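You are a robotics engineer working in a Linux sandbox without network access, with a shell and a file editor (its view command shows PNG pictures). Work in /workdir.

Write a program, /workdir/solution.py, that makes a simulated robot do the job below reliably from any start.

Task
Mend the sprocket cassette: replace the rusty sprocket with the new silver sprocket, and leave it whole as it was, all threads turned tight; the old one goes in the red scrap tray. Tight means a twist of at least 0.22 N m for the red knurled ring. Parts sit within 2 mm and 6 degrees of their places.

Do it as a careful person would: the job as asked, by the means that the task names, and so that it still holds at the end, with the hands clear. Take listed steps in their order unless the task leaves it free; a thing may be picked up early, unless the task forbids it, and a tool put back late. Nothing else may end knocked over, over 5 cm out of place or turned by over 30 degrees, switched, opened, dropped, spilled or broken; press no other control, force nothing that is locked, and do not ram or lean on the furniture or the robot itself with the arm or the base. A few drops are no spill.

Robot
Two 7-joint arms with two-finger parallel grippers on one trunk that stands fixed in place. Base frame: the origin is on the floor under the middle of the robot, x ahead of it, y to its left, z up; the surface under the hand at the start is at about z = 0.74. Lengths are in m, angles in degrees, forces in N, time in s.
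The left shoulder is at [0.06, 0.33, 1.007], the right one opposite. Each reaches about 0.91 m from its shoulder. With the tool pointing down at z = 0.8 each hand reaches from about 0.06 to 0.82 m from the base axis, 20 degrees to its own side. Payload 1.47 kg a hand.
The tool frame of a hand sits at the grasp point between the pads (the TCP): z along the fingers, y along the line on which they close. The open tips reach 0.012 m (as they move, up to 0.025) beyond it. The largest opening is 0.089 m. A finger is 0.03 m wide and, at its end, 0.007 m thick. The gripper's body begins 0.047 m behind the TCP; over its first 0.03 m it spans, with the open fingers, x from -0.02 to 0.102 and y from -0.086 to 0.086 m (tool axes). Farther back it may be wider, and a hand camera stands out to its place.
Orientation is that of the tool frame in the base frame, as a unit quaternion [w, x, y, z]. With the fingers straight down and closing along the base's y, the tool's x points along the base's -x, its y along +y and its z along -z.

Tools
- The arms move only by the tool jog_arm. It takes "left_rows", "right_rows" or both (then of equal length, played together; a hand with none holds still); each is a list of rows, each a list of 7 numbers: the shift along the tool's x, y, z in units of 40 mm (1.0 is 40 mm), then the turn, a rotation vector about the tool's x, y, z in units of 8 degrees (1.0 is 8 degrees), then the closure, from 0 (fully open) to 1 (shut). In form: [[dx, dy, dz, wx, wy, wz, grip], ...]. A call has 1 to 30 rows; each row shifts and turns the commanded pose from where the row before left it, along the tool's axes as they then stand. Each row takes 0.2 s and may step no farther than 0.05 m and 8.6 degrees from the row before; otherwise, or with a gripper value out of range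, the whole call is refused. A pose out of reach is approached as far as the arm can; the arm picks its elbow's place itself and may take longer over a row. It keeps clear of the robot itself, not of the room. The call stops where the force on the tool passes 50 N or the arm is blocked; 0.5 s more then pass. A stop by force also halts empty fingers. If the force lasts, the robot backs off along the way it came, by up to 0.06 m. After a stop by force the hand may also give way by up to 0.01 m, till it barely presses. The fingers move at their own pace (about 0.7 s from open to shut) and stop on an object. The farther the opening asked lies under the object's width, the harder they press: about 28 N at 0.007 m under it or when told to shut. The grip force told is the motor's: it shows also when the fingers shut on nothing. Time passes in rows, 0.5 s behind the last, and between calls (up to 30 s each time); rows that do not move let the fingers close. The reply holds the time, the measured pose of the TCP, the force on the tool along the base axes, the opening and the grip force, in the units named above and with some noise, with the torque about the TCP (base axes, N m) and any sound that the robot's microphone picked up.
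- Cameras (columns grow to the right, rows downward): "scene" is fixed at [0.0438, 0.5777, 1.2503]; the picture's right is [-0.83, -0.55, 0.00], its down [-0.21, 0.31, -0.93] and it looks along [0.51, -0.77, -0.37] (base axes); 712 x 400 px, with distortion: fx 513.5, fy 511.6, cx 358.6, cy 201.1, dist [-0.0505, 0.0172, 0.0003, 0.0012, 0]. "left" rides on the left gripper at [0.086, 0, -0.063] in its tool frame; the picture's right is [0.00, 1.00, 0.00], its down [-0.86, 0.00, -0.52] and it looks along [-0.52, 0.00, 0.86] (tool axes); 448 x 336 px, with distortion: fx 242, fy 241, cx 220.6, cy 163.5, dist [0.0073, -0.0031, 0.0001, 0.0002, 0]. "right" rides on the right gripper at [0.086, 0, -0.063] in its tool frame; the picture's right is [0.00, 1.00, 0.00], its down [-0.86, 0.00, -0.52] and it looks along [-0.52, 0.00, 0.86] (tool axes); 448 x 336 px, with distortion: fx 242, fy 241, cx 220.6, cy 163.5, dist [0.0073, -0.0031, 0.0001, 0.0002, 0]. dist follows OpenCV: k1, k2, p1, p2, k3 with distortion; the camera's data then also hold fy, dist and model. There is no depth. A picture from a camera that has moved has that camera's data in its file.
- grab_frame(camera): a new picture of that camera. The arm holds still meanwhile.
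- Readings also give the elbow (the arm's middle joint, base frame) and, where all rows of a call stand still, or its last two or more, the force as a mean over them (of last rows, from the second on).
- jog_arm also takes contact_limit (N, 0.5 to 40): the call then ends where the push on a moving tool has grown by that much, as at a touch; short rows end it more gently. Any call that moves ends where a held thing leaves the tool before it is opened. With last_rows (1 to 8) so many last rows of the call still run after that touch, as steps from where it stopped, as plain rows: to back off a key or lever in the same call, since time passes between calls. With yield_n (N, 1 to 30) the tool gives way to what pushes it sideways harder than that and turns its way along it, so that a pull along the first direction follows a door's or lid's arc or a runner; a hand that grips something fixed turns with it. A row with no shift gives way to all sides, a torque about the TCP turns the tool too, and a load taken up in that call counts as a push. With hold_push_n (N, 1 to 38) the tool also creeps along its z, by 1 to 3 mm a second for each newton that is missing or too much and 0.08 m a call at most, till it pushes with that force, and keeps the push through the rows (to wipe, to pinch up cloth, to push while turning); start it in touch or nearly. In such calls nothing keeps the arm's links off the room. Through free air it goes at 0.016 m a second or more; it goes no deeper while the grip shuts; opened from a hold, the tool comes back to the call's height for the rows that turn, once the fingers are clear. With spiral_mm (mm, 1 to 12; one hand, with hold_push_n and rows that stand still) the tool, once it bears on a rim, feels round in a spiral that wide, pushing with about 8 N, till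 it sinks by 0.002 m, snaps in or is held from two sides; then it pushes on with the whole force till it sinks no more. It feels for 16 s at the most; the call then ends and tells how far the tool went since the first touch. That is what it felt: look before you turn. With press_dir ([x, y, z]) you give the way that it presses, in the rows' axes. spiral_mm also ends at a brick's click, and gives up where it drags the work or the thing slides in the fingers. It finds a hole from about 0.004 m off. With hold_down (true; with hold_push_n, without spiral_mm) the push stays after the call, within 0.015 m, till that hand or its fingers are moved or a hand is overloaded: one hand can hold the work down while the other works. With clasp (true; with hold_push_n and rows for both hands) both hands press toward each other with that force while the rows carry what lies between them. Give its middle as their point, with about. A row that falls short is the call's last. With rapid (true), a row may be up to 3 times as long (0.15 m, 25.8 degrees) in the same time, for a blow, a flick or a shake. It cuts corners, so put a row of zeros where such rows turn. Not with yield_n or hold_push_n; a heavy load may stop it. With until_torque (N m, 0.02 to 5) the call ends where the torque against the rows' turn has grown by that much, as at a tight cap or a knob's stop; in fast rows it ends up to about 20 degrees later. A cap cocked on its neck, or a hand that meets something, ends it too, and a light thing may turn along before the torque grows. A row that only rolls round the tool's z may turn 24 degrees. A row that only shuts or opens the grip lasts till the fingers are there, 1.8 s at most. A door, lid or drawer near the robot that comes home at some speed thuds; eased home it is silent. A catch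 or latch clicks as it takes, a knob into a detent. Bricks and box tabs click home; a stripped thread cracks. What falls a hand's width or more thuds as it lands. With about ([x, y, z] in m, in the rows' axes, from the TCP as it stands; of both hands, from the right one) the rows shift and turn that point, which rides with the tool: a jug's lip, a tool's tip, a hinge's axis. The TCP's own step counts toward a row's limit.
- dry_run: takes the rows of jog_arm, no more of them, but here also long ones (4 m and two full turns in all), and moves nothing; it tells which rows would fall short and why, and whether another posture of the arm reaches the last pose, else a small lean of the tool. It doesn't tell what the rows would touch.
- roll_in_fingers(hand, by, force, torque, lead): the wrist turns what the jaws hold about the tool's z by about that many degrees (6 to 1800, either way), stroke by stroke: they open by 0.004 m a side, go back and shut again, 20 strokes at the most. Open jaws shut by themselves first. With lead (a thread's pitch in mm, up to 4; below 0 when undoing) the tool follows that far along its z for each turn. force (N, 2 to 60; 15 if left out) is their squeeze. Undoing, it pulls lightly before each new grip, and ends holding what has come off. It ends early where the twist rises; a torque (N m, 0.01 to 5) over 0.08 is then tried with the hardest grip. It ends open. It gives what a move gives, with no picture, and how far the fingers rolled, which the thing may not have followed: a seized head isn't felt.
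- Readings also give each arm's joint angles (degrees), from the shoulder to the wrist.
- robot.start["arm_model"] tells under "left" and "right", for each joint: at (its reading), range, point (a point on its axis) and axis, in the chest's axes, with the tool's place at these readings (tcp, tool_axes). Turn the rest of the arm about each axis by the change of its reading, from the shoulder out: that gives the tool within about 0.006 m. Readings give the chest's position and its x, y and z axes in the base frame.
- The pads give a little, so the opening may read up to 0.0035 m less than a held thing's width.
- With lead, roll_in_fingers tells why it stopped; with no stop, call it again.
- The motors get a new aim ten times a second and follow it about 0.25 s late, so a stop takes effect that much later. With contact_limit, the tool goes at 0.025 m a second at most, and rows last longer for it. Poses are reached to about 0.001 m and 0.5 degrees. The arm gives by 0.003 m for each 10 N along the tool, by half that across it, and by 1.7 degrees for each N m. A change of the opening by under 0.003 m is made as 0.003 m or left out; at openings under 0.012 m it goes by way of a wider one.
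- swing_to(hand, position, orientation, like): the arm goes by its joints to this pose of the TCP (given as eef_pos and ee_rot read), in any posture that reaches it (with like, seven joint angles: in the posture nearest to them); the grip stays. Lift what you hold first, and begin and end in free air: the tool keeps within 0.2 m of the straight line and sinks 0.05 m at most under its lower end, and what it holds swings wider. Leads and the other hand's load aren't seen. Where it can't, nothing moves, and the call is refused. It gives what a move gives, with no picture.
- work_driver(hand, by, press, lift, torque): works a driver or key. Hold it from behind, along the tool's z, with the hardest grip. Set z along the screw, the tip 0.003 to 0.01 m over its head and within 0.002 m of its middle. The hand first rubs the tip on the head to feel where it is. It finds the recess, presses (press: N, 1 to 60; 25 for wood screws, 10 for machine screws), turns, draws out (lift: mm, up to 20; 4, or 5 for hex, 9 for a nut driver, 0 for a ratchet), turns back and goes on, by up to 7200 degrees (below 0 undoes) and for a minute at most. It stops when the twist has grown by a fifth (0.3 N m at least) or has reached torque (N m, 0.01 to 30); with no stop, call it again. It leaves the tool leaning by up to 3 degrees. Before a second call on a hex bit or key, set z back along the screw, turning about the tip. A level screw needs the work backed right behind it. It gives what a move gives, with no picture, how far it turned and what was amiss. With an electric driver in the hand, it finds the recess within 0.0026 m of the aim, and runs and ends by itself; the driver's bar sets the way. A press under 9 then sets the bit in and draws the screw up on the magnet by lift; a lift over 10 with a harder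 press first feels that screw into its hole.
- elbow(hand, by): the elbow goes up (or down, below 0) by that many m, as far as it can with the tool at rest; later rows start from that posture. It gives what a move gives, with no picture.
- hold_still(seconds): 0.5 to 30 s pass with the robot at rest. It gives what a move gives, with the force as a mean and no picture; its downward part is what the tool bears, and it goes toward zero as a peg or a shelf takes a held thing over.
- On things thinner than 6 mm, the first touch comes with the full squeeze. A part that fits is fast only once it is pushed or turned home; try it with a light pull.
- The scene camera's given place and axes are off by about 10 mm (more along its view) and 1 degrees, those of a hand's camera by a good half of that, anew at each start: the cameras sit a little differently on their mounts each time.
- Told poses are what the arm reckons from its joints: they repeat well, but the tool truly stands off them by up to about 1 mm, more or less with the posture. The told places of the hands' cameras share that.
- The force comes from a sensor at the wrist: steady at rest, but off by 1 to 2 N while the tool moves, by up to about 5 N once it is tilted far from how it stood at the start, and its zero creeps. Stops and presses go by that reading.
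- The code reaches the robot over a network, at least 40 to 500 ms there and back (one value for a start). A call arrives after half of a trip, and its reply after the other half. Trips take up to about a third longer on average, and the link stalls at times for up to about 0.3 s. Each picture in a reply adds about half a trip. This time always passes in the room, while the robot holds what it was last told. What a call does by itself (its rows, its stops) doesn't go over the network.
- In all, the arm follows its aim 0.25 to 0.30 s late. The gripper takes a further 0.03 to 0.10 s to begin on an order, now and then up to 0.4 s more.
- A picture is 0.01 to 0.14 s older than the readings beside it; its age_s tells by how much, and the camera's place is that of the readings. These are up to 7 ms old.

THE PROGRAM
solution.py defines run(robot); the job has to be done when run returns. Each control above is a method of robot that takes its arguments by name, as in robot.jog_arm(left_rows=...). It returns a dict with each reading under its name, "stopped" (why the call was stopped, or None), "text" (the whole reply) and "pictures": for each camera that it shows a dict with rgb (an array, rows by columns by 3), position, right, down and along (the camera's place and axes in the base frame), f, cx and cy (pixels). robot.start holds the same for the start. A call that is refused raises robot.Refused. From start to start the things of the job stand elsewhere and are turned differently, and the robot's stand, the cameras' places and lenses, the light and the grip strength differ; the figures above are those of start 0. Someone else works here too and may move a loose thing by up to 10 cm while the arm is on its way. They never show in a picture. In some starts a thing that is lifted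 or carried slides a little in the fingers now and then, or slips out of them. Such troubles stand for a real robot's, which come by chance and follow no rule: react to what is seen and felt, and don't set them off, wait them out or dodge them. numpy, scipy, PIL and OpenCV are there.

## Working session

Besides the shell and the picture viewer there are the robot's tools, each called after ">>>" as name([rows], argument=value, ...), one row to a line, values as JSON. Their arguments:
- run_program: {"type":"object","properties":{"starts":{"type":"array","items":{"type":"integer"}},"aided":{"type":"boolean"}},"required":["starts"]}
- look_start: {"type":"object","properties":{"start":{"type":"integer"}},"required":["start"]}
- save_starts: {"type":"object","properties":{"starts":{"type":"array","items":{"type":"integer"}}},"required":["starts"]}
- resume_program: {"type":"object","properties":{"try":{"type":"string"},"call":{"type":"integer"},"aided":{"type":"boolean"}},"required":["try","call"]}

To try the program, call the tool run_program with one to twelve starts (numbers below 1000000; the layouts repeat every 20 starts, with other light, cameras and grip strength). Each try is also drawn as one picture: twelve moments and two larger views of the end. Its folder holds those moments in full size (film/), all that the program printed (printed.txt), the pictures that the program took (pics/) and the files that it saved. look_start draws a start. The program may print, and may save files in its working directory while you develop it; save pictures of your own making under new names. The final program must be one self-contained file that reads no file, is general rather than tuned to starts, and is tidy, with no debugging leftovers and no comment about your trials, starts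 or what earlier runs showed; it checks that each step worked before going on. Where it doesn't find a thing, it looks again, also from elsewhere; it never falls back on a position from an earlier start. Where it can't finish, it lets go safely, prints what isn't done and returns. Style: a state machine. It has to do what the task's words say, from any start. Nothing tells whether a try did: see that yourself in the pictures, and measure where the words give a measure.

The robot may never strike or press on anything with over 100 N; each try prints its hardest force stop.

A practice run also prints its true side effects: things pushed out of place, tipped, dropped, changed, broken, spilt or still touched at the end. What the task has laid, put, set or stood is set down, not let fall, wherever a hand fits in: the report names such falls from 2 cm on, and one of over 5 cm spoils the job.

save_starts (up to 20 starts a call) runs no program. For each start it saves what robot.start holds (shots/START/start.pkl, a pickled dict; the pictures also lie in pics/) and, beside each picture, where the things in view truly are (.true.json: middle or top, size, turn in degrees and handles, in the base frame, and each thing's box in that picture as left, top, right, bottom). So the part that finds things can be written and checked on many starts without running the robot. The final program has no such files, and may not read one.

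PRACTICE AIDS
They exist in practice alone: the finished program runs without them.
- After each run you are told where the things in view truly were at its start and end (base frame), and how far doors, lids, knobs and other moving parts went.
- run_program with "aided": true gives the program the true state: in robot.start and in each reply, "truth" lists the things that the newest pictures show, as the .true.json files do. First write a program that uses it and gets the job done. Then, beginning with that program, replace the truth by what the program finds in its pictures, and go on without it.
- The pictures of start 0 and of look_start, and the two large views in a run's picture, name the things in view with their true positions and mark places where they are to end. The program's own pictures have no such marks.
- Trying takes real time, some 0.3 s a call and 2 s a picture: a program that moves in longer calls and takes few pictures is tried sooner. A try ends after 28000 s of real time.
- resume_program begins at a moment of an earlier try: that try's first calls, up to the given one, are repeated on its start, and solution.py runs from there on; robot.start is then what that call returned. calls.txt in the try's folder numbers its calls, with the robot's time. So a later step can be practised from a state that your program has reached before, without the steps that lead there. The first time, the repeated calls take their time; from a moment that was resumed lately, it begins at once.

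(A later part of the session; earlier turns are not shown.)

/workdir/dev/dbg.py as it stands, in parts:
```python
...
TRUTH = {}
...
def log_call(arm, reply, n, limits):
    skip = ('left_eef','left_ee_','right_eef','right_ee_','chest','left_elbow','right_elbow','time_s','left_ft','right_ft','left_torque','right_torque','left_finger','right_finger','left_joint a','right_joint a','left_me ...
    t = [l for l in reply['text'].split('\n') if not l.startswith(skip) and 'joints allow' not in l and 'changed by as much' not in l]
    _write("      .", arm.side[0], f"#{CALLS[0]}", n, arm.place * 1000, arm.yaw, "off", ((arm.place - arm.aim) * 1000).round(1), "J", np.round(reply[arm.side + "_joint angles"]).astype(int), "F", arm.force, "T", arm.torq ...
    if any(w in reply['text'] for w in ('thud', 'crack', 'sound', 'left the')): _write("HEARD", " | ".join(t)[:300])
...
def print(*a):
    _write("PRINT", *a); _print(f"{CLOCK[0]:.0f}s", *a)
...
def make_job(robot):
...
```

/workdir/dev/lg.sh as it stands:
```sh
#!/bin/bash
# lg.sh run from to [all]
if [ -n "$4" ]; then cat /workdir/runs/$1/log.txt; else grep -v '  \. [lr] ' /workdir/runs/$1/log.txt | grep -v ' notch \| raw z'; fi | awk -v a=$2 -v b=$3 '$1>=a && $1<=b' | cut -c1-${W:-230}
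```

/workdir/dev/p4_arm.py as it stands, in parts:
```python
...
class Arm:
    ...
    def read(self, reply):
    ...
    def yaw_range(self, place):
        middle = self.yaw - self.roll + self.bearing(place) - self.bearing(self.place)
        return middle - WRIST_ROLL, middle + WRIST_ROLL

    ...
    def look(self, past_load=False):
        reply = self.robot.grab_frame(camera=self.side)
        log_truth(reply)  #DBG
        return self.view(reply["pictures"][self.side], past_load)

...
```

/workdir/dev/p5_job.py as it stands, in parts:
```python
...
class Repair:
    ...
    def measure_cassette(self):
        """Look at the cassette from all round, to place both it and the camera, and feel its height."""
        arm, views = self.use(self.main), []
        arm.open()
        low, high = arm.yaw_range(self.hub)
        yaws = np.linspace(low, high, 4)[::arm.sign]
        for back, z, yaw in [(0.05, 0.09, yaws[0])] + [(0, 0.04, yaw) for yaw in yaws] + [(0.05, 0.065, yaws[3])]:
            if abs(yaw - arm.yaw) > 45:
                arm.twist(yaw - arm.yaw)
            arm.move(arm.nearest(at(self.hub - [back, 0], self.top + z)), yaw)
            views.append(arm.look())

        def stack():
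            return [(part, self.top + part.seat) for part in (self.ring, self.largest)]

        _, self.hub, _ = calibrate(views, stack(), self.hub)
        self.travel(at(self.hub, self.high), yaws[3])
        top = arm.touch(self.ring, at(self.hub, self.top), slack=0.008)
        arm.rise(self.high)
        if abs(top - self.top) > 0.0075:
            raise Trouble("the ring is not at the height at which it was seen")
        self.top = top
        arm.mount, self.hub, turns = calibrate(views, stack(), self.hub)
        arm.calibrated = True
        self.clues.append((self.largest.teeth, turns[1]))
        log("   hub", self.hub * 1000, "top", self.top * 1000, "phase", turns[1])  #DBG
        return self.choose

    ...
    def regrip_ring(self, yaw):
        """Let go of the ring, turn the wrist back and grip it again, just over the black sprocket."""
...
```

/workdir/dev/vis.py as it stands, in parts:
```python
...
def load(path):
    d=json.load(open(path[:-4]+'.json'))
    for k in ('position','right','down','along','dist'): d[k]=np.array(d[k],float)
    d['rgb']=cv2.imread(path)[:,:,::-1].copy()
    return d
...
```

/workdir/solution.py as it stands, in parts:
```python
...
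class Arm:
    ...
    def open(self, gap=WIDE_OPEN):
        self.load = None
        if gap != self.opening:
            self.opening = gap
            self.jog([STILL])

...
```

```bash
cd /workdir && grep -l roll_in_fingers dev/*.py runs/*/solution.py | head; ls runs | tr '\n' ' '; grep -h "roll_in" runs/00*/calls.txt | head -12 | cut -c1-200; grep -h -i "rolled\|twist rose\|twist" runs/00[1-9]*/printed.txt | cut -c1-420 | head -20
```

```text
dev/e2.py
dev/e8.py
runs/003_start0/solution.py
runs/010_start0/solution.py
002_start0 003_start0 004_start0 005_start0 006_start0 007_start0 008_start0 009_start0 010_start0 011_start11 011_start12 011_start14 011_start16 011_start2 011_start6 011_start7 011_start8 012_start0 012_start11 012_start16 012_start2 013_start0 014_start0 014_start1 014_start10 014_start16 014_start2 014_start3 014_start4 014_start5 014_start6 014_start7 014_start8 014_start9 015_start2 16 76.5 s roll_in_fingers
18 143.2 s roll_in_fingers
20 211.4 s roll_in_fingers
22 219.9 s roll_in_fingers
16 76.5 s roll_in_fingers
18 143.2 s roll_in_fingers
20 211.4 s roll_in_fingers
22 219.9 s roll_in_fingers
16 76.5 s roll_in_fingers
18 143.2 s roll_in_fingers
20 211.4 s roll_in_fingers
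22 219.9 s roll_in_fingers
   >> left_mean force: [-0.19, -0.07, 0.01] | right_mean force: [-0.05, 0.08, -0.06] | fingers rolled: -720.0 | strokes: 5
{'stopped': None, 'time_s': 76.5, 'fingers rolled': -720.0, 'strokes': 5}
   >> left_mean force: [-0.17, -0.27, 0.05] | right_mean force: [-0.24, 0.23, -0.06] | fingers rolled: -720.0 | strokes: 6
{'stopped': None, 'time_s': 143.2, 'fingers rolled': -720.0, 'strokes': 6}
   >> left_mean force: [-0.25, -0.21, -0.36] | right_mean force: [-0.3, 0.2, -0.08] | fingers rolled: -720.0 | strokes: 6
{'stopped': None, 'time_s': 211.4, 'fingers rolled': -720.0, 'strokes': 6}
   >> fingers rolled: -120.0 | strokes: 2 | stopped: it has come off its thread and is still held
{'stopped': 'it has come off its thread and is still held', 'time_s': 219.9, 'fingers rolled': -120.0, 'strokes': 2}
   >> fingers rolled: -120.0 | strokes: 2 | stopped: it has come off its thread and is still held
```

```bash
cd /workdir && cat dev/e8.py; cat dev/e7.py; cat runs/010_start0/printed.txt | cut -c1-330 | tail -50; cat runs/009_start0/printed.txt | cut -c1-200 | tail -70
```

```text
def tq(b,h,n=6):
    v=[]
    for i in range(n):
        b.upd(b.r.hold_still(seconds=0.5)); v.append(b.last[h+'_torque'][2])
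    return v
def run(robot):
    b=B(robot); h='left'; b.grip[h]=cl(0.033); g=b.grip[h]
    c=np.array([0.5301,-0.0698,0])
    b.setgrip(h,cl(0.048)); b.go(h,at(c,0.9125),140); b.setgrip(h,g); b.show(h)
    rep=b.upd(robot.roll_in_fingers(hand=h,by=360,force=30,lead=1.0,torque=0.3)); b.show(h,'roll'); extra(rep); tr(b,'red knurled ring')
    b.setgrip(h,cl(0.048)); b.go(h,at(c,0.9125),100); b.setgrip(h,1); b.show(h)
    rep=b.upd(robot.hold_still(seconds=1)); extra(rep)
    for i in range(10):
        rep=twist(b,h,-1.5); extra(rep); v=tq(b,h); print('tight',round(b.pose(h)[1],1),v,round(np.mean(v),3),b.last['left_finger_gap'],b.last['left_finger_force'],b.truth['red knurled ring']['yaw'])
    b.setgrip(h,cl(0.048)); b.go(h,at(c,0.9125),100); b.setgrip(h,1); b.show(h)
    for i in range(14):
        rep=twist(b,h,1.5); extra(rep); v=tq(b,h,4); print('loose',round(b.pose(h)[1],1),v,round(np.mean(v),3),b.last['left_finger_gap'],b.last['left_finger_force'],b.truth['red knurled ring']['yaw'])
def run(robot):
    b=B(robot); h='left'; b.grip[h]=cl(0.033); g=b.grip[h]
    c=np.array([0.5303,-0.0699,0])
    b.go(h,at(c,0.945),140); b.go(h,at(c,0.928),140); b.show(h)
    shift(b,h,[0,0,-0.02],contact_limit=4); b.show(h,'down'); b.pic(h); tr(b,'red knurled ring')
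    for i in range(20):
        rep=twist(b,h,-150,-0.00106*150/360,until_torque=0.15); b.show(h,f'stroke {i}'); b.pic(h); tr(b,'red knurled ring')
        if rep['stopped']: extra(rep); break
        b.setgrip(h,cl(0.048)); twist(b,h,150); b.setgrip(h,g)
    b.still(h); b.show(h,'still')
    for i in range(14):
        twist(b,h,-2); b.still(h,2); b.show(h,'tight'); b.pic(h); tr(b,'red knurled ring')
        if abs(b.last['left_torque'][2])>0.6: break
    b.setgrip(h,cl(0.048)); b.setgrip(h,g)
    for i in range(10):
        twist(b,h,1.5); b.still(h,2); b.show(h,'loose'); b.pic(h); tr(b,'red knurled ring')
 t 339.1 [ 0.5303 -0.0698  0.9111] yaw 139.87 [0.19 0.18] F [-0.6, 0.0, 4.5] T [0.07, 0.01, -0.04] gap 0.0395 gf 21.4 
roll t 354.9 [ 0.5301 -0.0695  0.9112] yaw 99.98 [0.07 0.09] F [0.0, 0.2, -0.3] T [-0.02, 0.0, 0.0] gap 0.0593 gf 0.1 the twist at the wrist rose to the torque asked for
   >> left_mean force: [-0.17, 0.15, -0.23] | right_mean force: [-0.36, 0.02, 0.0] | fingers rolled: 86.0 | strokes: 3 | stopped: the twist at the wrist rose to the torque asked for
   truth red knurled ring [0.53, -0.07, 0.888] -157.0 0 [0.882, 0.895]
 t 358.8 [ 0.5302 -0.0694  0.9123] yaw 99.98 [0.07 0.09] F [-0.8, 0.6, 0.8] T [0.02, 0.17, 0.0] gap 0.0387 gf 27.5 
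   >> left_mean force: [-0.09, -0.06, 0.21] | right_mean force: [-0.36, 0.0, -0.01]
tight 98.8 [0.31, 0.31, 0.11, 0.01, 0.2, 0.26] 0.2 0.0393 27.7 -157.0
tight 97.4 [0.43, 0.36, 0.31, 0.3, 0.12, 0.23] 0.292 0.0393 28.2 -157.0
tight 95.9 [0.32, 0.38, 0.28, 0.36, 0.21, 0.31] 0.31 0.0395 27.8 -157.0
tight 94.3 [0.26, 0.3, 0.28, 0.14, 0.27, 0.09] 0.223 0.0395 27.8 -157.0
tight 93.0 [0.27, 0.31, 0.05, 0.13, 0.26, 0.06] 0.18 0.0395 27.9 -157.0
tight 91.2 [0.16, 0.15, 0.05, 0.0, 0.12, 0.16] 0.107 0.04 28.2 -157.0
tight 89.7 [0.17, 0.09, 0.21, -0.03, 0.05, 0.07] 0.093 0.04 28.0 -157.0
tight 88.2 [0.21, 0.04, 0.07, 0.08, -0.04, -0.05] 0.052 0.04 28.2 -157.0
tight 86.8 [0.06, 0.09, 0.01, 0.09, 0.06, 0.01] 0.053 0.04 28.0 -157.0
tight 85.2 [0.21, 0.11, 0.12, 0.17, 0.05, 0.04] 0.117 0.04 27.8 -157.0
 t 447.0 [ 0.5303 -0.0704  0.9125] yaw 99.82 [0.16 0.01] F [-0.2, -0.3, -0.2] T [0.01, -0.28, -0.03] gap 0.0387 gf 27.6 
loose 101.0 [-0.3, -0.18, -0.14, -0.24] -0.215 0.0393 27.9 -157.0
loose 102.3 [-0.36, -0.42, -0.37, -0.21] -0.34 0.0393 28.0 -157.0
loose 103.8 [-0.33, -0.48, -0.35, -0.18] -0.335 0.0393 27.8 -157.0
loose 105.5 [-0.41, -0.31, -0.32, -0.18] -0.305 0.0395 28.0 -157.0
loose 106.8 [-0.4, -0.2, -0.24, -0.18] -0.255 0.0395 27.8 -157.0
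loose 108.7 [-0.37, -0.32, -0.31, -0.18] -0.295 0.0395 27.3 -157.0
loose 110.0 [-0.21, -0.15, -0.22, 0.02] -0.14 0.04 28.2 -157.0
loose 111.5 [-0.17, -0.29, -0.22, -0.12] -0.2 0.04 27.4 -157.0
loose 112.8 [-0.18, -0.23, -0.17, -0.19] -0.192 0.04 27.9 -157.0
loose 114.7 [-0.26, -0.2, -0.16, 0.03] -0.148 0.04 27.5 -157.0
loose 116.1 [-0.04, -0.03, -0.14, -0.08] -0.073 0.04 27.7 -157.0
loose 117.5 [-0.19, -0.13, -0.06, -0.04] -0.105 0.0395 28.1 -157.0
loose 119.1 [-0.17, 0.01, 0.05, 0.11] 0.0 0.0395 27.2 -157.0
loose 120.8 [0.01, -0.02, 0.11, 0.09] 0.048 0.0395 27.8 -157.0
stroke 5 t 269.2 [ 0.5301 -0.0697  0.914 ] yaw -10.44 [ 0.11 -0.01] F [0.2, 0.0, -0.1] T [0.03, 0.02, 0.0] gap 0.0395 gf 21.4 
   truth red knurled ring [0.53, -0.07, 0.892] 47.0 0 [0.886, 0.898]
stroke 6 t 276.5 [ 0.5299 -0.0698  0.9132] yaw -10.55 [ 0.23 -0.02] F [-0.3, 0.6, -0.2] T [-0.01, -0.04, -0.02] gap 0.04 gf 21.8 
   truth red knurled ring [0.53, -0.07, 0.892] -104.0 0 [0.885, 0.898]
stroke 7 t 283.8 [ 0.5296 -0.0698  0.9127] yaw -10.44 [0.13 0.22] F [-2.2, 2.1, 0.3] T [0.06, 0.09, 0.03] gap 0.04 gf 24.7 
   truth red knurled ring [0.53, -0.07, 0.891] 107.0 0 [0.885, 0.897]
stroke 8 t 290.9 [ 0.53   -0.0697  0.9119] yaw -10.44 [ 0.22 -0.13] F [0.0, 0.6, 1.9] T [0.04, -0.01, 0.01] gap 0.0395 gf 21.6 
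   truth red knurled ring [0.53, -0.07, 0.891] -43.0 0 [0.885, 0.897]
stroke 9 t 298.0 [ 0.5303 -0.0696  0.9112] yaw -10.10 [0.14 0.33] F [-0.6, 0.4, 1.8] T [0.04, 0.04, 0.03] gap 0.0393 gf 21.7 
   truth red knurled ring [0.53, -0.07, 0.89] 168.0 0 [0.884, 0.897]
stroke 10 t 305.9 [ 0.5299 -0.0695  0.911 ] yaw -10.21 [ 0.11 -0.01] F [-0.5, 0.6, 2.4] T [0.05, -0.08, 0.01] gap 0.0393 gf 21.6 
   truth red knurled ring [0.53, -0.07, 0.89] 17.0 0 [0.884, 0.896]
stroke 11 t 313.9 [ 0.5298 -0.0695  0.911 ] yaw -10.10 [0.12 0.1 ] F [-2.0, 2.9, 4.3] T [0.03, 0.08, 0.04] gap 0.0395 gf 21.7 
   truth red knurled ring [0.53, -0.07, 0.889] -133.0 0 [0.883, 0.896]
stroke 12 t 323.2 [ 0.5299 -0.0697  0.911 ] yaw -9.98 [0.12 0.1 ] F [-2.7, 4.0, 6.5] T [0.0, 0.06, 0.06] gap 0.04 gf 21.5 
   truth red knurled ring [0.53, -0.07, 0.889] 77.0 0 [0.883, 0.895]
stroke 13 t 331.5 [ 0.5293 -0.0696  0.911 ] yaw -9.76 [ 0.11 -0.01] F [-4.2, 4.9, 8.4] T [0.05, 0.06, 0.08] gap 0.04 gf 26.4 
   truth red knurled ring [0.53, -0.07, 0.889] -72.0 0 [0.882, 0.895]
stroke 14 t 339.0 [ 0.5294 -0.0715  0.9111] yaw 74.15 [0. 0.] F [-0.1, 0.4, 2.1] T [-0.03, -0.03, -0.09] gap 0.0393 gf 25.1 stopped in row 5 (left hand): the torque grew by the amount asked; the
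   truth red knurled ring [0.53, -0.07, 0.888] -132.0 0 [0.882, 0.895]
   >> stopped in row 5 (left hand): the torque grew by the amount asked; the commanded pose is now the measured one
still t 340.6 [ 0.5294 -0.0715  0.911 ] yaw 73.90 [0. 0.] F [-1.4, 0.4, 0.1] T [-0.12, -0.28, 0.03] gap 0.0387 gf 25.1 
tight t 342.6 [ 0.5294 -0.0714  0.9111] yaw 71.77 [0. 0.] F [-0.1, 0.0, 0.1] T [0.12, 0.31, 0.0] gap 0.0387 gf 24.9 
   truth red knurled ring [0.53, -0.07, 0.888] -134.0 0 [0.882, 0.895]
tight t 345.0 [ 0.5293 -0.0714  0.9111] yaw 70.05 [0. 0.] F [-0.5, -0.4, -1.3] T [-0.09, -0.24, 0.15] gap 0.0387 gf 24.3 
   truth red knurled ring [0.53, -0.07, 0.888] -136.0 0 [0.882, 0.895]
tight t 347.3 [ 0.5293 -0.0713  0.9111] yaw 68.24 [0. 0.] F [0.1, -0.2, -0.5] T [0.06, 0.13, 0.22] gap 0.0387 gf 25.3 
   truth red knurled ring [0.53, -0.07, 0.888] -137.0 0 [0.882, 0.895]
tight t 349.6 [ 0.5292 -0.0713  0.9111] yaw 66.33 [0. 0.] F [0.1, -0.6, -1.1] T [-0.06, -0.16, 0.32] gap 0.0393 gf 25.0 
   truth red knurled ring [0.53, -0.07, 0.888] -138.0 0 [0.882, 0.895]
tight t 351.9 [ 0.5292 -0.0712  0.9111] yaw 64.17 [0. 0.] F [-0.7, 0.5, 0.2] T [0.0, -0.08, 0.3] gap 0.0393 gf 25.7 
   truth red knurled ring [0.53, -0.07, 0.888] -140.0 0 [0.882, 0.895]
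tight t 354.2 [ 0.5292 -0.0712  0.9111] yaw 62.42 [0.1  0.06] F [-3.6, 3.6, 1.5] T [0.0, -0.09, 0.36] gap 0.0393 gf 25.3 
   truth red knurled ring [0.53, -0.07, 0.888] -141.0 0 [0.882, 0.895]
tight t 356.5 [ 0.5291 -0.0712  0.9111] yaw 60.26 [0.2  0.12] F [-3.4, 2.9, 0.8] T [-0.17, -0.18, 0.41] gap 0.0393 gf 25.3 
   truth red knurled ring [0.53, -0.07, 0.888] -142.0 0 [0.882, 0.895]
tight t 358.8 [ 0.5291 -0.0712  0.9111] yaw 58.51 [0.2  0.11] F [-3.0, 1.9, -0.2] T [-0.17, -0.23, 0.35] gap 0.0395 gf 25.9 
   truth red knurled ring [0.53, -0.07, 0.888] -143.0 0 [0.882, 0.895]
tight t 361.1 [ 0.5289 -0.0712  0.9111] yaw 56.46 [0.1  0.05] F [-2.2, 2.2, 0.2] T [0.19, 0.23, 0.26] gap 0.0395 gf 25.8 
   truth red knurled ring [0.53, -0.07, 0.888] -145.0 0 [0.882, 0.895]
tight t 363.4 [ 0.5289 -0.0713  0.9111] yaw 54.26 [0.15 0.21] F [-3.6, 3.7, 0.7] T [-0.07, -0.09, 0.37] gap 0.0395 gf 26.2 
   truth red knurled ring [0.53, -0.07, 0.888] -147.0 0 [0.882, 0.895]
tight t 365.8 [ 0.5288 -0.0716  0.9112] yaw 52.21 [0.1  0.05] F [-3.5, 3.0, 1.5] T [0.24, 0.29, 0.23] gap 0.0395 gf 25.9 
   truth red knurled ring [0.53, -0.07, 0.888] -147.0 0 [0.882, 0.895]
tight t 368.2 [ 0.5285 -0.0716  0.9111] yaw 50.05 [-0.05  0.1 ] F [-5.1, 3.5, 1.9] T [0.1, 0.07, 0.32] gap 0.0395 gf 26.8 
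   truth red knurled ring [0.53, -0.07, 0.888] -147.0 0 [0.882, 0.895]
tight t 370.6 [ 0.5285 -0.0717  0.9112] yaw 48.41 [0.12 0.3 ] F [-4.8, 4.0, 1.8] T [0.1, 0.15, 0.23] gap 0.04 gf 26.7 
   truth red knurled ring [0.53, -0.07, 0.888] -147.0 0 [0.882, 0.895]
tight t 372.9 [ 0.5284 -0.0715  0.9111] yaw 46.05 [-0.04  0.11] F [-3.7, 2.3, 0.1] T [0.03, 0.02, 0.15] gap 0.04 gf 26.7 
   truth red knurled ring [0.53, -0.07, 0.888] -147.0 0 [0.882, 0.895]
loose t 377.8 [ 0.5286 -0.0715  0.9112] yaw 46.56 [0.12 0.3 ] F [-4.0, 3.0, 1.6] T [0.04, 0.09, -0.18] gap 0.04 gf 23.9 
   truth red knurled ring [0.53, -0.07, 0.888] -147.0 0 [0.882, 0.895]
loose t 380.1 [ 0.5284 -0.0717  0.9111] yaw 48.57 [0.21 0.09] F [-2.7, 1.3, 0.5] T [0.05, 0.08, 0.07] gap 0.04 gf 24.3 
   truth red knurled ring [0.53, -0.07, 0.888] -147.0 0 [0.882, 0.895]
loose t 382.4 [ 0.5287 -0.0715  0.9111] yaw 49.90 [0.16 0.2 ] F [-4.5, 3.4, 1.5] T [-0.15, -0.09, -0.12] gap 0.04 gf 23.8 
   truth red knurled ring [0.53, -0.07, 0.888] -147.0 0 [0.882, 0.895]
loose t 384.7 [ 0.529  -0.0712  0.9111] yaw 51.44 [0.   0.26] F [-4.0, 2.5, 0.7] T [-0.13, -0.09, -0.07] gap 0.0395 gf 23.5 
   truth red knurled ring [0.53, -0.07, 0.888] -147.0 0 [0.882, 0.895]
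loose t 387.0 [ 0.5288 -0.0714  0.9111] yaw 52.72 [-0.2   0.15] F [-3.3, 1.1, 0.0] T [0.08, 0.05, -0.06] gap 0.0395 gf 24.2 
   truth red knurled ring [0.53, -0.07, 0.888] -147.0 0 [0.882, 0.895]
loose t 389.4 [ 0.5286 -0.0717  0.9112] yaw 54.67 [-0.1  -0.05] F [-2.1, -1.2, -0.2] T [0.05, 0.13, -0.01] gap 0.0395 gf 23.7 
   truth red knurled ring [0.53, -0.07, 0.888] -147.0 0 [0.882, 0.895]
loose t 391.7 [ 0.529  -0.0714  0.9112] yaw 55.95 [-0.15  0.05] F [-1.9, -1.8, -0.2] T [-0.16, -0.09, 0.02] gap 0.0393 gf 22.5 
   truth red knurled ring [0.53, -0.07, 0.888] -147.0 0 [0.882, 0.895]
loose t 394.0 [ 0.5292 -0.0712  0.9112] yaw 57.49 [0.26 0.01] F [-4.7, 1.3, 1.6] T [0.04, 0.12, -0.06] gap 0.0393 gf 22.9 
   truth red knurled ring [0.53, -0.07, 0.888] -147.0 0 [0.882, 0.895]
loose t 396.4 [ 0.5295 -0.071   0.911 ] yaw 59.08 [0.1  0.06] F [-3.2, 0.9, -0.2] T [-0.15, -0.2, -0.16] gap 0.0387 gf 22.8 
   truth red knurled ring [0.53, -0.07, 0.888] -147.0 0 [0.882, 0.895]
loose t 398.7 [ 0.5297 -0.0707  0.911 ] yaw 60.10 [-0.06  0.1 ] F [-2.8, 2.0, 0.6] T [0.09, 0.21, -0.33] gap 0.0393 gf 22.2 
   truth red knurled ring [0.53, -0.07, 0.888] -147.0 0 [0.882, 0.895]
```

```bash
cd /workdir && cat dev/build.py; grep "STATE tighten\|STATE screw" runs/014_start16/log.txt | head -3; cat > dev/x1.py <<'EOF'
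def run(robot):
    job = make_job(robot); arm = job.main; ring = job.ring
    def truth(tag):
        arm.look(); print(tag, "ring yaw", TRUTH["red knurled ring"]["yaw"])
    truth("after screw_down")
    for torque in (0.3, 0.3, 0.4):
        job.regrip_ring(sum(arm.yaw_range(job.hub)) / 2)
        r = job.robot.roll_in_fingers(hand=arm.side, by=90, force=30, torque=torque, lead=1.06)
        arm.read(r); log_call(arm, r, 0, {}); print(torque, r["stopped"], r.get("fingers rolled"), r.get("strokes"), arm.gap, arm.yaw, arm.place)
        arm.load = None; arm.aim, arm.aim_axes = arm.place, arm.axes; arm.opening = arm.gap
        truth("rolled")
EOF
sed -i 's/^        _, self.hub, _ = calibrate/        _, self.hub, _ = calibrate/' dev/p5_job.py
```

```text
import sys,re,zlib,base64
parts=['head','p1_vision','p2_outline','p2b_parts','p3_find','p4_arm','p5_job']
src=''.join(open(f'/workdir/dev/{p}.py').read().rstrip('\n')+'\n\n' for p in parts).rstrip()+'\n'
src=re.sub(r'\n{4,}','\n\n\n',src)
if 'final' in sys.argv: src=''.join(l for l in src.splitlines(True) if '#DBG' not in l)
else: src+=open('/workdir/dev/dbg.py').read()
for a in sys.argv[1:]:
    if a.startswith('resume='): src+='\nRESUME = %r\n'%base64.b64encode(zlib.compress(open(a[7:],'rb').read()))
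    elif a.endswith('.py'): src+='\n'+open(a).read()
compile(src,'solution.py','exec'); open('/workdir/solution.py','w').write(src); print(len(src.splitlines()),'lines')
 496.5 STATE screw_down red ring #307
 606.5 STATE tighten red ring #368
 853.5 STATE tighten red ring #583
```

```bash
cd /workdir && python3 dev/build.py resume=runs/014_start16/state_368.pkl dev/x1.py
```

```text
1446 lines
```

>>> resume_program(try="014_start16", call=368, aided=true)

```text
start 16: the program ran to its end; ended at 658 s after 17 calls; force stops 0; side effects: none; picture: runs/016_start16/film.png
truly, at the start (base frame, m): new silver sprocket middle [0.63, 0.215, 0.766], turned -78.0 degrees; gold sprocket middle [0.68, 0.08, 0.879], turned -90.0 degrees; black sprocket middle [0.68, 0.08, 0.884], turned -90.0 degrees; red knurled ring middle [0.68, 0.08, 0.888], turned -90.0 degrees; rusty sprocket middle [0.68, 0.08, 0.874], turned -90.0 degrees; scrap tray top [0.692, -0.122, 0.744], turned -95.0 degrees
truly, at the end (base frame, m): new silver sprocket middle [0.68, 0.08, 0.874], turned -90.0 degrees; gold sprocket middle [0.68, 0.08, 0.879], turned -90.0 degrees; black sprocket middle [0.68, 0.08, 0.884], turned -90.0 degrees; red knurled ring middle [0.68, 0.08, 0.888], turned 141.0 degrees; rusty sprocket middle [0.69, -0.122, 0.746], turned -152.0 degrees; scrap tray top [0.692, -0.122, 0.744], turned -95.0 degrees; red scrap tray middle [0.692, -0.122, 0.752], turned -95.0 degrees; sprocket board middle [0.652, 0.297, 0.754], turned -78.0 degrees; cassette leaflet middle [0.992, 0.045, 0.873], turned -75.0 degrees; brass striker ring middle [0.701, 0.468, 0.763], turned -90.0 degrees; red peg cap middle [0.655, 0.468, 0.763], turned -90.0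 degrees; bell dome middle [0.765, 0.494, 0.765], turned -90.0 degrees; dome board middle [0.717, 0.494, 0.752], turned -90.0 degrees
0s after screw_down ring yaw 143.0
624s 0.3 the twist at the wrist rose to the torque asked for 1.0 2 0.0592 143.5286170767614 [0.6803 0.0799 0.9146]
624s rolled ring yaw 143.0
641s 0.3 the twist at the wrist rose to the torque asked for 1.0 2 0.0592 140.73859544838314 [0.6805 0.0796 0.9135]
641s rolled ring yaw 141.0
658s 0.4 the twist at the wrist rose to the torque asked for 16.0 2 0.0592 137.80157549952335 [0.6808 0.079  0.9152]
658s rolled ring yaw 141.0
```

```bash
cd /workdir && cat runs/015_start2/printed.txt | cut -c1-260 | tail -30; sed -n '/^def run(robot):/,$p' runs/015_start2/solution.py | tail -32; python3 - <<'EOF'
import pickle,glob
f=sorted(glob.glob('/workdir/shots/*/start.pkl'))[0]
d=pickle.load(open(f,'rb'))
for k,v in d['arm_model']['left'].items(): print(k,v)
EOF
W=200 dev/lg.sh 014_start2 0 280 all | grep "  \. l" | awk '{for(i=1;i<=NF;i++) if($i=="roll") r=$(i+1); printf "%s:%s/%s ", $1, $9, r}' | fold -w 220 | head -20
```

```text
        job.first = data["state"]
    return job
def run(robot):
    job = make_job(robot)
    if job.first == "note_loss": job.note_loss()
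    job.run()


def run(robot):
    job = make_job(robot); r = job.robot; arm = job.arms[0]; job.use(arm)
    def J(tag, rep=None):
        if rep: arm.read(rep); arm.aim, arm.aim_axes = arm.place, arm.axes
        else: rep = r.hold_still(seconds=0.5)
        _write(tag, (arm.place * 1000).round().astype(int), round(arm.yaw), "bearing", round(arm.bearing(arm.place)), "J", np.round(rep["left_joint angles"]).astype(int), "elbow", (np.array(rep["left_elbow"]) * 1000).round().astype(int), rep["stopped"] or "")
    def go(x, y, z, yaw):
        try: arm.move(np.array([x, y, z]), yaw, stride=0.03)
        except Trouble as t: _write(t)
        J("go")
    J("start")
    go(.58, .08, .95, 180); go(.58, .08, .95, 90)
    go(.435, .236, .95, 41); go(.435, .236, .80, 41); go(.435, .236, .95, 41); go(.58, .08, .95, 30)
    J("elbow up", r.elbow(hand="left", by=0.2))
    go(.36, .173, .95, 41); go(.36, .173, .80, 41); go(.36, .173, .95, 41)
    J("elbow up", r.elbow(hand="left", by=0.2))
    go(.58, .08, .95, 60); go(.58, .08, .95, 300)
    go(.36, .173, .95, 340); go(.36, .173, .80, 340)
    J("elbow up", r.elbow(hand="left", by=0.2))
    go(.36, .173, .80, 340); go(.36, .173, 1.05, 300)
    q = np.roll(Rotation.from_matrix(tool_axes(300)).as_quat(), 1).tolist()
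    b = arm.bearing(arm.place)
    rep = r.swing_to(hand="left", position=[.36, .173, 1.05], orientation=q, like=[-b, -25, 0, 120, 0, 90, 300 - b - 180]); _write(rep["text"][-300:]); J("swing", rep)
    go(.36, .173, .80, 300); go(.36, .173, .95, 300); go(.58, .08, .95, 200); go(.36, .173, .95, 200); go(.36, .173, .8, 200); go(.36, .173, .95, 200); go(.58, .08, .95, 200)
at [40.86, -20.25, -6.18, 112.31, -2.1, 87.79, -144.78]
range [[-175.0, 175.0], [-116.0, 118.0], [-175.0, 175.0], [-3.0, 181.0], [-175.0, 175.0], [-95.0, 178.0], [-175.0, 175.0]]
point [[0.06, 0.33, 0.0], [0.06, 0.33, 0.0], [-0.0167, 0.3964, 0.2749], [0.024, 0.3686, 0.293], [0.3079, 0.1723, 0.3574], [0.3079, 0.1723, 0.3574], [0.3701, 0.1284, 0.2605]]
axis [[0.0, 0.0, -1.0], [0.6542, 0.7563, 0.0], [0.2618, -0.2265, -0.9382], [0.574, 0.818, -0.0372], [-0.8172, 0.5752, 0.0377], [0.5756, 0.8178, -0.0006], [-0.0003, 0.001, 1.0]]
slides [False, False, False, False, False, False, False]
tcp [0.3702, 0.1283, 0.1107]
tool_axes [[-1.0, -0.0015, -0.0003], [-0.0015, 1.0, -0.001], [0.0003, -0.001, -1.0]]
5.3:6.65/-148 6.8:22.26/-133 8.2:22.15/-138 9.7:112.33/-53 10.8:112.02/-53 12.5:202.01/31 13.6:202.15/31 15.1:292.17/114 16.2:291.92/113 17.5:291.92/116 25.5:291.92/114 27.0:291.92/114 28.0:291.92/113 30.1:291.92/112 31.
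1:291.92/112 32.2:291.92/113 42.3:291.92/113 49.0:51.54/-90 50.2:35.28/-104 53.1:35.38/-134 54.6:35.38/-134 55.6:35.38/-134 58.0:35.38/-135 59.0:35.38/-134 60.1:35.38/-134 61.5:34.91/-135 62.6:34.91/-135 65.0:79.86/-94 6
7.7:308.56/120 68.7:308.20/119 71.8:53.75/-118 72.8:54.10/-118 73.8:54.10/-118 76.7:306.77/118 77.7:306.25/118 80.6:53.75/-118 81.6:53.49/-118 82.7:53.39/-118 85.7:306.77/118 86.8:306.77/118 89.7:53.90/-118 90.8:54.00/-1
18 91.8:54.00/-118 94.9:307.18/118 95.9:306.66/118 98.8:53.90/-118 99.8:53.59/-118 100.9:53.75/-118 103.9:307.54/119 105.0:307.54/119 108.0:53.59/-118 109.0:53.90/-118 110.1:53.90/-118 113.1:307.18/118 114.6:307.28/118 1
17.7:53.23/-119 118.7:54.10/-118 119.7:54.10/-118 122.8:307.13/118 124.1:307.02/118 125.2:307.02/118 128.2:54.16/-118 129.3:54.51/-118 130.3:54.51/-118 133.2:307.18/118 134.5:307.02/118 135.5:307.02/118 138.7:53.90/-119 
139.7:53.90/-118 140.8:53.90/-119 143.8:307.69/118 145.7:307.54/119 146.7:307.54/120 153.5:62.26/-93 155.2:29.55/-120 156.6:29.43/-128 158.6:29.18/-135 161.6:29.32/-136 162.6:29.32/-136 164.7:29.18/-131 166.3:29.18/-121 
169.0:60.00/-113 170.8:60.00/-113 172.1:60.00/-114 173.9:60.00/-114 174.9:60.00/-114 176.0:60.00/-114 177.4:60.00/-115 178.5:60.00/-115 179.9:60.00/-114 181.0:60.00/-113 187.8:299.74/101 189.0:315.69/115 190.5:315.69/113
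 192.4:315.69/111 195.5:315.69/111 196.5:315.69/111 198.6:315.69/112 200.4:315.69/115 206.8:90.00/-85 207.9:90.00/-85 209.1:90.00/-86 210.9:90.00/-86 212.0:90.00/-86 213.0:90.00/-86 214.7:90.00/-86 215.9:90.00/-86 218.0:
90.00/-86 219.0:90.00/-84 221.7:40.86/-102 223.2:40.86/-103 225.1:40.86/-102 228.0:40.96/-97 229.1:40.96/-97 231.1:40.96/-107 232.9:40.86/-103 236.2:30.27/-104 238.1:30.27/-104 239.3:30.27/-103 241.0:30.38/-102 242.0:30.
38/-102 243.3:30.38/-102 244.9:30.38/-102 246.0:30.38/-102 248.4:30.27/-103 249.5:30.27/-104 251.5:55.95/-58 252.3:55.95/-58 253.2:55.95/-58 254.0:55.95/-58 254.9:55.95/-58 255.7:55.95/-58 256.6:55.95/-58 257.4:55.95/-58
 260.3:-0.2292/-93 261.7:-0.2292/-92 263.7:-0.1146/-92 266.7:-0.2292/-92 267.7:-0.2292/-92 269.8:-0.2292/-92 271.0:-0.2292/-92 272.8:-0.2292/-93 275.4:39.77/-85 
```

```bash
cd /workdir/dev; wc -l *.py; cat head.py p4_arm.py
```

```text
   86 base.py
   10 build.py
   28 c1.py
   78 dbg.py
   22 e1.py
   19 e2.py
   24 e3.py
   16 e4.py
   17 e5.py
   11 e6.py
   16 e7.py
   17 e8.py
   48 head.py
   16 mont.py
   24 off.py
  125 p1_vision.py
  154 p2_outline.py
  157 p2b_parts.py
   34 p3_find.py
  219 p4_arm.py
  613 p5_job.py
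   23 t1.py
   32 t2.py
   22 t3.py
   28 t4.py
   32 t5.py
   20 t6.py
   11 t7.py
   30 t8.py
   20 vis.py
   11 x1.py
 1963 total
"""Mend a sprocket cassette: swap the rusty sprocket for the silver one and screw the ring tight.

One arm works at the hub. It lays the ring and the two small sprockets on bare table, scraps the
rusty one and builds the stack up again. The other arm helps where something lies out of reach.
Lengths are in m and angles in degrees unless said otherwise.
"""
import math
from collections import Counter

import cv2
import numpy as np
from scipy.optimize import least_squares
from scipy.spatial.transform import Rotation

# The robot
TABLE_Z = 0.74
WIDE_OPEN = 0.0889
WRIST_REACH = 0.645
WRIST_ROLL = 135.0          # how far the last joint is used to either side
MOUNT_SPREAD = (0.5, 0.5, 0.5, 5, 5, 10)    # how far a hand's camera may sit off: degrees, mm

# The cassette. Heights count from the top of the tight ring.
TABLE = -0.1546
PEG_TOP = TABLE + 0.029     # top of a sprocket that lies on a peg of the board
BOARD = TABLE + 0.012
HUB_RIM = -0.008
RING_FREE = 0.0064          # top of the ring where it rests on the start of its thread
OVER_AXLE = 0.046           # TCP height at which a held part passes over the axle
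PITCH = 0.00106
SPLINES = 9
FLATS = 18                  # a sprocket's rim holds best at so many turns of the hand
TIGHT = 0.22                # N m

# Half a tooth, from its middle: share of the pitch, depth under the tip.
NEW_TOOTH = ((0, 0), (0.115, 0), (0.145, 0.0007), (0.235, 0.0035), (0.315, 0.00465), (0.4, 0.0052), (0.5, 0.0055))
WORN_TOOTH = ((0, 0), (0.05, 0), (0.11, 0.0013), (0.19, 0.0033), (0.29, 0.0046), (0.4, 0.0052), (0.5, 0.0055))

TRAY_SIZE = (0.148, 0.118)
TRAY_FLOOR, TRAY_RIM = 0.004, 0.025


class Trouble(Exception):
    """A step did not work."""


class Lost(Trouble):
    """A held part has left the fingers."""


# ---------------------------------------------------------------- an arm

DOWN = np.diag([-1.0, 1.0, -1.0])
UPRIGHT = np.zeros(2)
STILL = np.zeros(6)


def tool_axes(yaw, lean=UPRIGHT):
    """The tool pointing down. At yaw 0 it closes along y, with its camera toward the robot."""
    return turn_about([lean[0], lean[1], 0.0]) @ turn_z(yaw) @ DOWN


def yaw_and_lean(axes, near):
    """The reverse of `tool_axes`, with the yaw within half a turn of `near`."""
    hinge = np.cross([0.0, 0.0, -1.0], axes[:, 2])
    sine = np.linalg.norm(hinge)
    lean = hinge / max(sine, 1e-12) * math.degrees(math.atan2(sine, -axes[2, 2]))
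    level = turn_about(lean).T @ axes @ DOWN
    return near + wrap(math.degrees(math.atan2(level[1, 0], level[0, 0])) - near), lean[:2]


def fingertips(gap):
    """How far the fingertips reach past the TCP: the fingers swing on 55 mm links."""
    return math.sqrt(0.055 ** 2 - (gap / 2 - 0.009) ** 2) - 0.03


class Arm:
    def __init__(self, robot, side):
        self.robot, self.side = robot, side
        self.sign = 1 if side == "left" else -1
        self.shoulder = np.array([0.06, 0.33 * self.sign, 1.007])
        self.opening = WIDE_OPEN
        self.mount = np.zeros(6)    # the camera's error
        self.calibrated = False
        self.wood = None            # the table's tone in this camera
        self.load = None            # the held part
        self.grasp = None           # its pose in the tool frame
        self.read(robot.start)
        self.aim, self.aim_axes = self.place, self.axes     # the commanded pose

    def read(self, reply):
        def reading(name):
            return np.array(reply[f"{self.side}_{name}"], float)

        self.place = reading("eef_pos")
        self.axes = Rotation.from_quat(np.roll(reading("ee_rot"), -1)).as_matrix()
        self.roll = self.sign * reading("joint angles")[6]
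        self.yaw = yaw_and_lean(self.axes, self.bearing(self.place) + 180 * self.sign + self.roll)[0]
        self.gap, self.squeeze = float(reading("finger_gap")), float(reading("finger_force"))
        self.torque = reading("torque")
        self.force = reading("ft_force")  #DBG

    # What it can reach

    def bearing(self, place):
        return math.degrees(math.atan2(place[1] - self.shoulder[1], place[0] - self.shoulder[0]))

    def ceiling(self, place):
        """The highest that the TCP gets over a place, pointing down."""
        out = apart(place, self.shoulder) - 0.076
        return self.shoulder[2] - 0.247 + math.sqrt(max(WRIST_REACH ** 2 - out ** 2, 0.0))

    def nearest(self, place):
        """The place, drawn toward the shoulder till it is in reach."""
        place = np.array(place, float)
        back = at(self.shoulder - place, 0.0) / apart(self.shoulder, place)
        while self.ceiling(place) < place[2]:
            place += 0.001 * back
        return place

    def yaw_range(self, place):
        middle = self.yaw - self.roll + self.bearing(place) - self.bearing(self.place)
        return middle - WRIST_ROLL, middle + WRIST_ROLL

    # Moves

    def jog(self, steps, **limits):
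        """Play steps of shift (m) and turn (degrees) in the tool's axes. Tells whether it was stopped."""
        closure = min(1.0, max(0.0, 1 - self.opening / WIDE_OPEN))
        for first in range(0, len(steps), 30):
            batch = np.array(steps[first:first + 30], float)
            rows = [[*row, closure] for row in (batch / [0.04, 0.04, 0.04, 8, 8, 8]).tolist()]
            reply = self.robot.jog_arm(**{f"{self.side}_rows": rows}, **limits)
            self.read(reply)
            for step in batch:
                self.aim, self.aim_axes = self.aim + self.aim_axes @ step[:3], self.aim_axes @ turn_about(step[3:])
            log_call(self, reply, len(rows), limits)  #DBG
            astray = np.linalg.norm(self.aim - self.place) > 0.002 or np.abs(self.aim_axes - self.axes).max() > 0.03
            if reply["stopped"] or astray:
                self.aim, self.aim_axes = self.place, self.axes
            if self.load and not self.holds(self.load):
                raise Lost(f"the {self.load.name} slipped out of the fingers")
            if reply["stopped"]:
                return True
        return False

    def steps(self, place, yaw=None, lean=UPRIGHT, stride=0.04):
        """Steps along a straight line, which dips where it would leave the arm's reach."""
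        from_yaw, from_lean = yaw_and_lean(self.aim_axes, self.yaw)
        turn, tip = 0.0 if yaw is None else yaw - from_yaw, lean - from_lean
        count = max(1, math.ceil((abs(turn) + np.linalg.norm(tip)) / 8.2))
        while True:
            shares = np.linspace(0, 1, count + 1)
            points = self.aim + shares[:, None] * (place - self.aim)
            points[1:, 2] = [min(point[2], self.ceiling(point) + 0.002) for point in points[1:]]
            if np.linalg.norm(np.diff(points, axis=0), axis=1).max() <= stride or count > 150:
                break
            count += 1
        axes = [tool_axes(from_yaw + s * turn, from_lean + s * tip) for s in shares]
        return [np.r_[a.T @ (q - p), Rotation.from_matrix(a.T @ b).as_rotvec(degrees=True)]
                for p, q, a, b in zip(points, points[1:], axes, axes[1:])]

    def move(self, place, yaw=None, lean=UPRIGHT, stride=0.04):
        stopped = self.jog(self.steps(place, yaw, lean, stride) + [STILL])
        if stopped or apart(self.place, place) > 0.006 or yaw is not None and abs(self.yaw - yaw) > 5:
            raise Trouble(f"the {self.side} arm did not get where it was sent")

    def rise(self, z):
        if min(z, self.ceiling(self.place)) > self.place[2] + 0.0015:
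            self.move(at(self.aim, z))

    def feel(self, distance, limit=4.0):
        """Go along the fingers till something is met. Tells whether something was."""
        count = math.ceil(abs(distance) / 0.002)
        return self.jog([[0, 0, distance / count, 0, 0, 0]] * count, contact_limit=limit)

    def press(self, **search):
        """Push lightly along the fingers, then give way to whatever pushes them sideways."""
        if not self.jog([STILL], hold_push_n=8, **search):
            self.feel(0.002, limit=1.0)

    def twist(self, angle, lift=0.0, stride=23.0, **limits):
        count = max(1, math.ceil(abs(angle) / stride))
        return self.jog([[0, 0, -lift / count, 0, 0, -angle / count]] * count, **limits)

    def mean_twist(self, readings):
        """The torque about the upright, which chatters, as a mean."""
        total = 0.0
        for _ in range(readings):
            self.read(self.robot.hold_still(seconds=0.5))
            total += self.torque[2]
        return total / readings

    # The fingers

    def open(self, gap=WIDE_OPEN):
        self.load = None
        if gap != self.opening:
            self.opening = gap
            self.jog([STILL])

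    def holds(self, part):
        return abs(self.gap - part.width) < 0.004 and self.squeeze > 8

    def grip(self, part, seen):
        self.open(part.width - 0.012)
        if not self.holds(part):
            self.open(part.width + 0.012)
            raise Trouble(f"the fingers did not get hold of the {part.name}")
        self.load, self.grasp = part, seen.within(self.place, self.axes)

    def held(self):
        """Where the held part is."""
        return self.grasp.carried(self.place, self.axes)

    def touch(self, part, place, yaw=None, slack=0.004):
        """Feel the height of a part's top, expected at `place`, with the fingertips."""
        start = place + [0, 0, slack + fingertips(part.touch_gap) + 0.002]
        self.rise(start[2])
        self.open(part.touch_gap)
        self.move(start, yaw, stride=0.02)
        self.feel(2 * slack + 0.005)
        top = self.place[2] - fingertips(self.gap)
        log("   touch", part.name, "found-expected", (top - place[2]) * 1000)  #DBG
        self.rise(self.place[2] + 0.002)
        return top

    def take(self, part, seen):
        """From just over a part, put the fingers round it and grip it."""
        self.open(part.width + 0.012)
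        place = seen.place + [0, 0, fingertips(part.width) - part.bite]
        self.jog(self.steps(place, stride=0.002), contact_limit=5.0)
        if self.place[2] > place[2] + 0.0015:
            raise Trouble(f"the fingers do not get round the {part.name}")
        self.grip(part, seen)

    # The camera

    def look(self, past_load=False):
        reply = self.robot.grab_frame(camera=self.side)
        log_truth(reply)  #DBG
        return self.view(reply["pictures"][self.side], past_load)

    def view(self, picture, past_load=False):
        view = View(picture, self.mount)
        tip = fingertips(self.gap) + 0.0005
        for side in (-1, 1):
            finger = [(x, side * (self.gap / 2 + y), z) for x in (-0.016, 0.016)
                      for y, z in ((-0.0004, tip), (0.009, tip), (-0.0004, -0.03), (0.04, -0.03))]
            view.hide(np.array(finger) @ self.axes.T + self.place, 1 if self.calibrated else 4)
        if past_load and self.load:
            body = np.vstack([circle(self.load.radius + 0.006, z) for z in (0.002, -self.load.height - 0.004)])
            view.hide(body + self.held().place)
        return view

    def inspect_load(self):
        """Measure how the held part sits in the fingers. Tells whether it could be seen."""
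        part, expected, view = self.load, self.held(), self.look()
        seen = part.find(view, expected.place, 0.012, [expected.place[2]], expected, 1.5, 6.0)
        if seen is None:
            log("   in hand", part.name, "NOT SEEN")  #DBG
            return False
        log("   raw z", (seen.place[2] - expected.place[2]) * 1000)  #DBG
        doubt = np.clip(0.8 * (seen.place[2] - expected.place[2]), -0.0008, 0.0008)
        seen = part.orient(view, seen, expected.yaw).at_height(seen.place[2] - doubt, view.eye)
        self.grasp = seen.within(self.place, self.axes)
        log("   in hand", part.name, "offset", self.grasp.place * 1000, "moved", (seen.place - expected.place) * 1000, wrap(seen.yaw - expected.yaw), "tilt", seen.axes[:2, 2] * 57.3, "q", seen.quality, "at", seen.place)  #DBG
        return True
```

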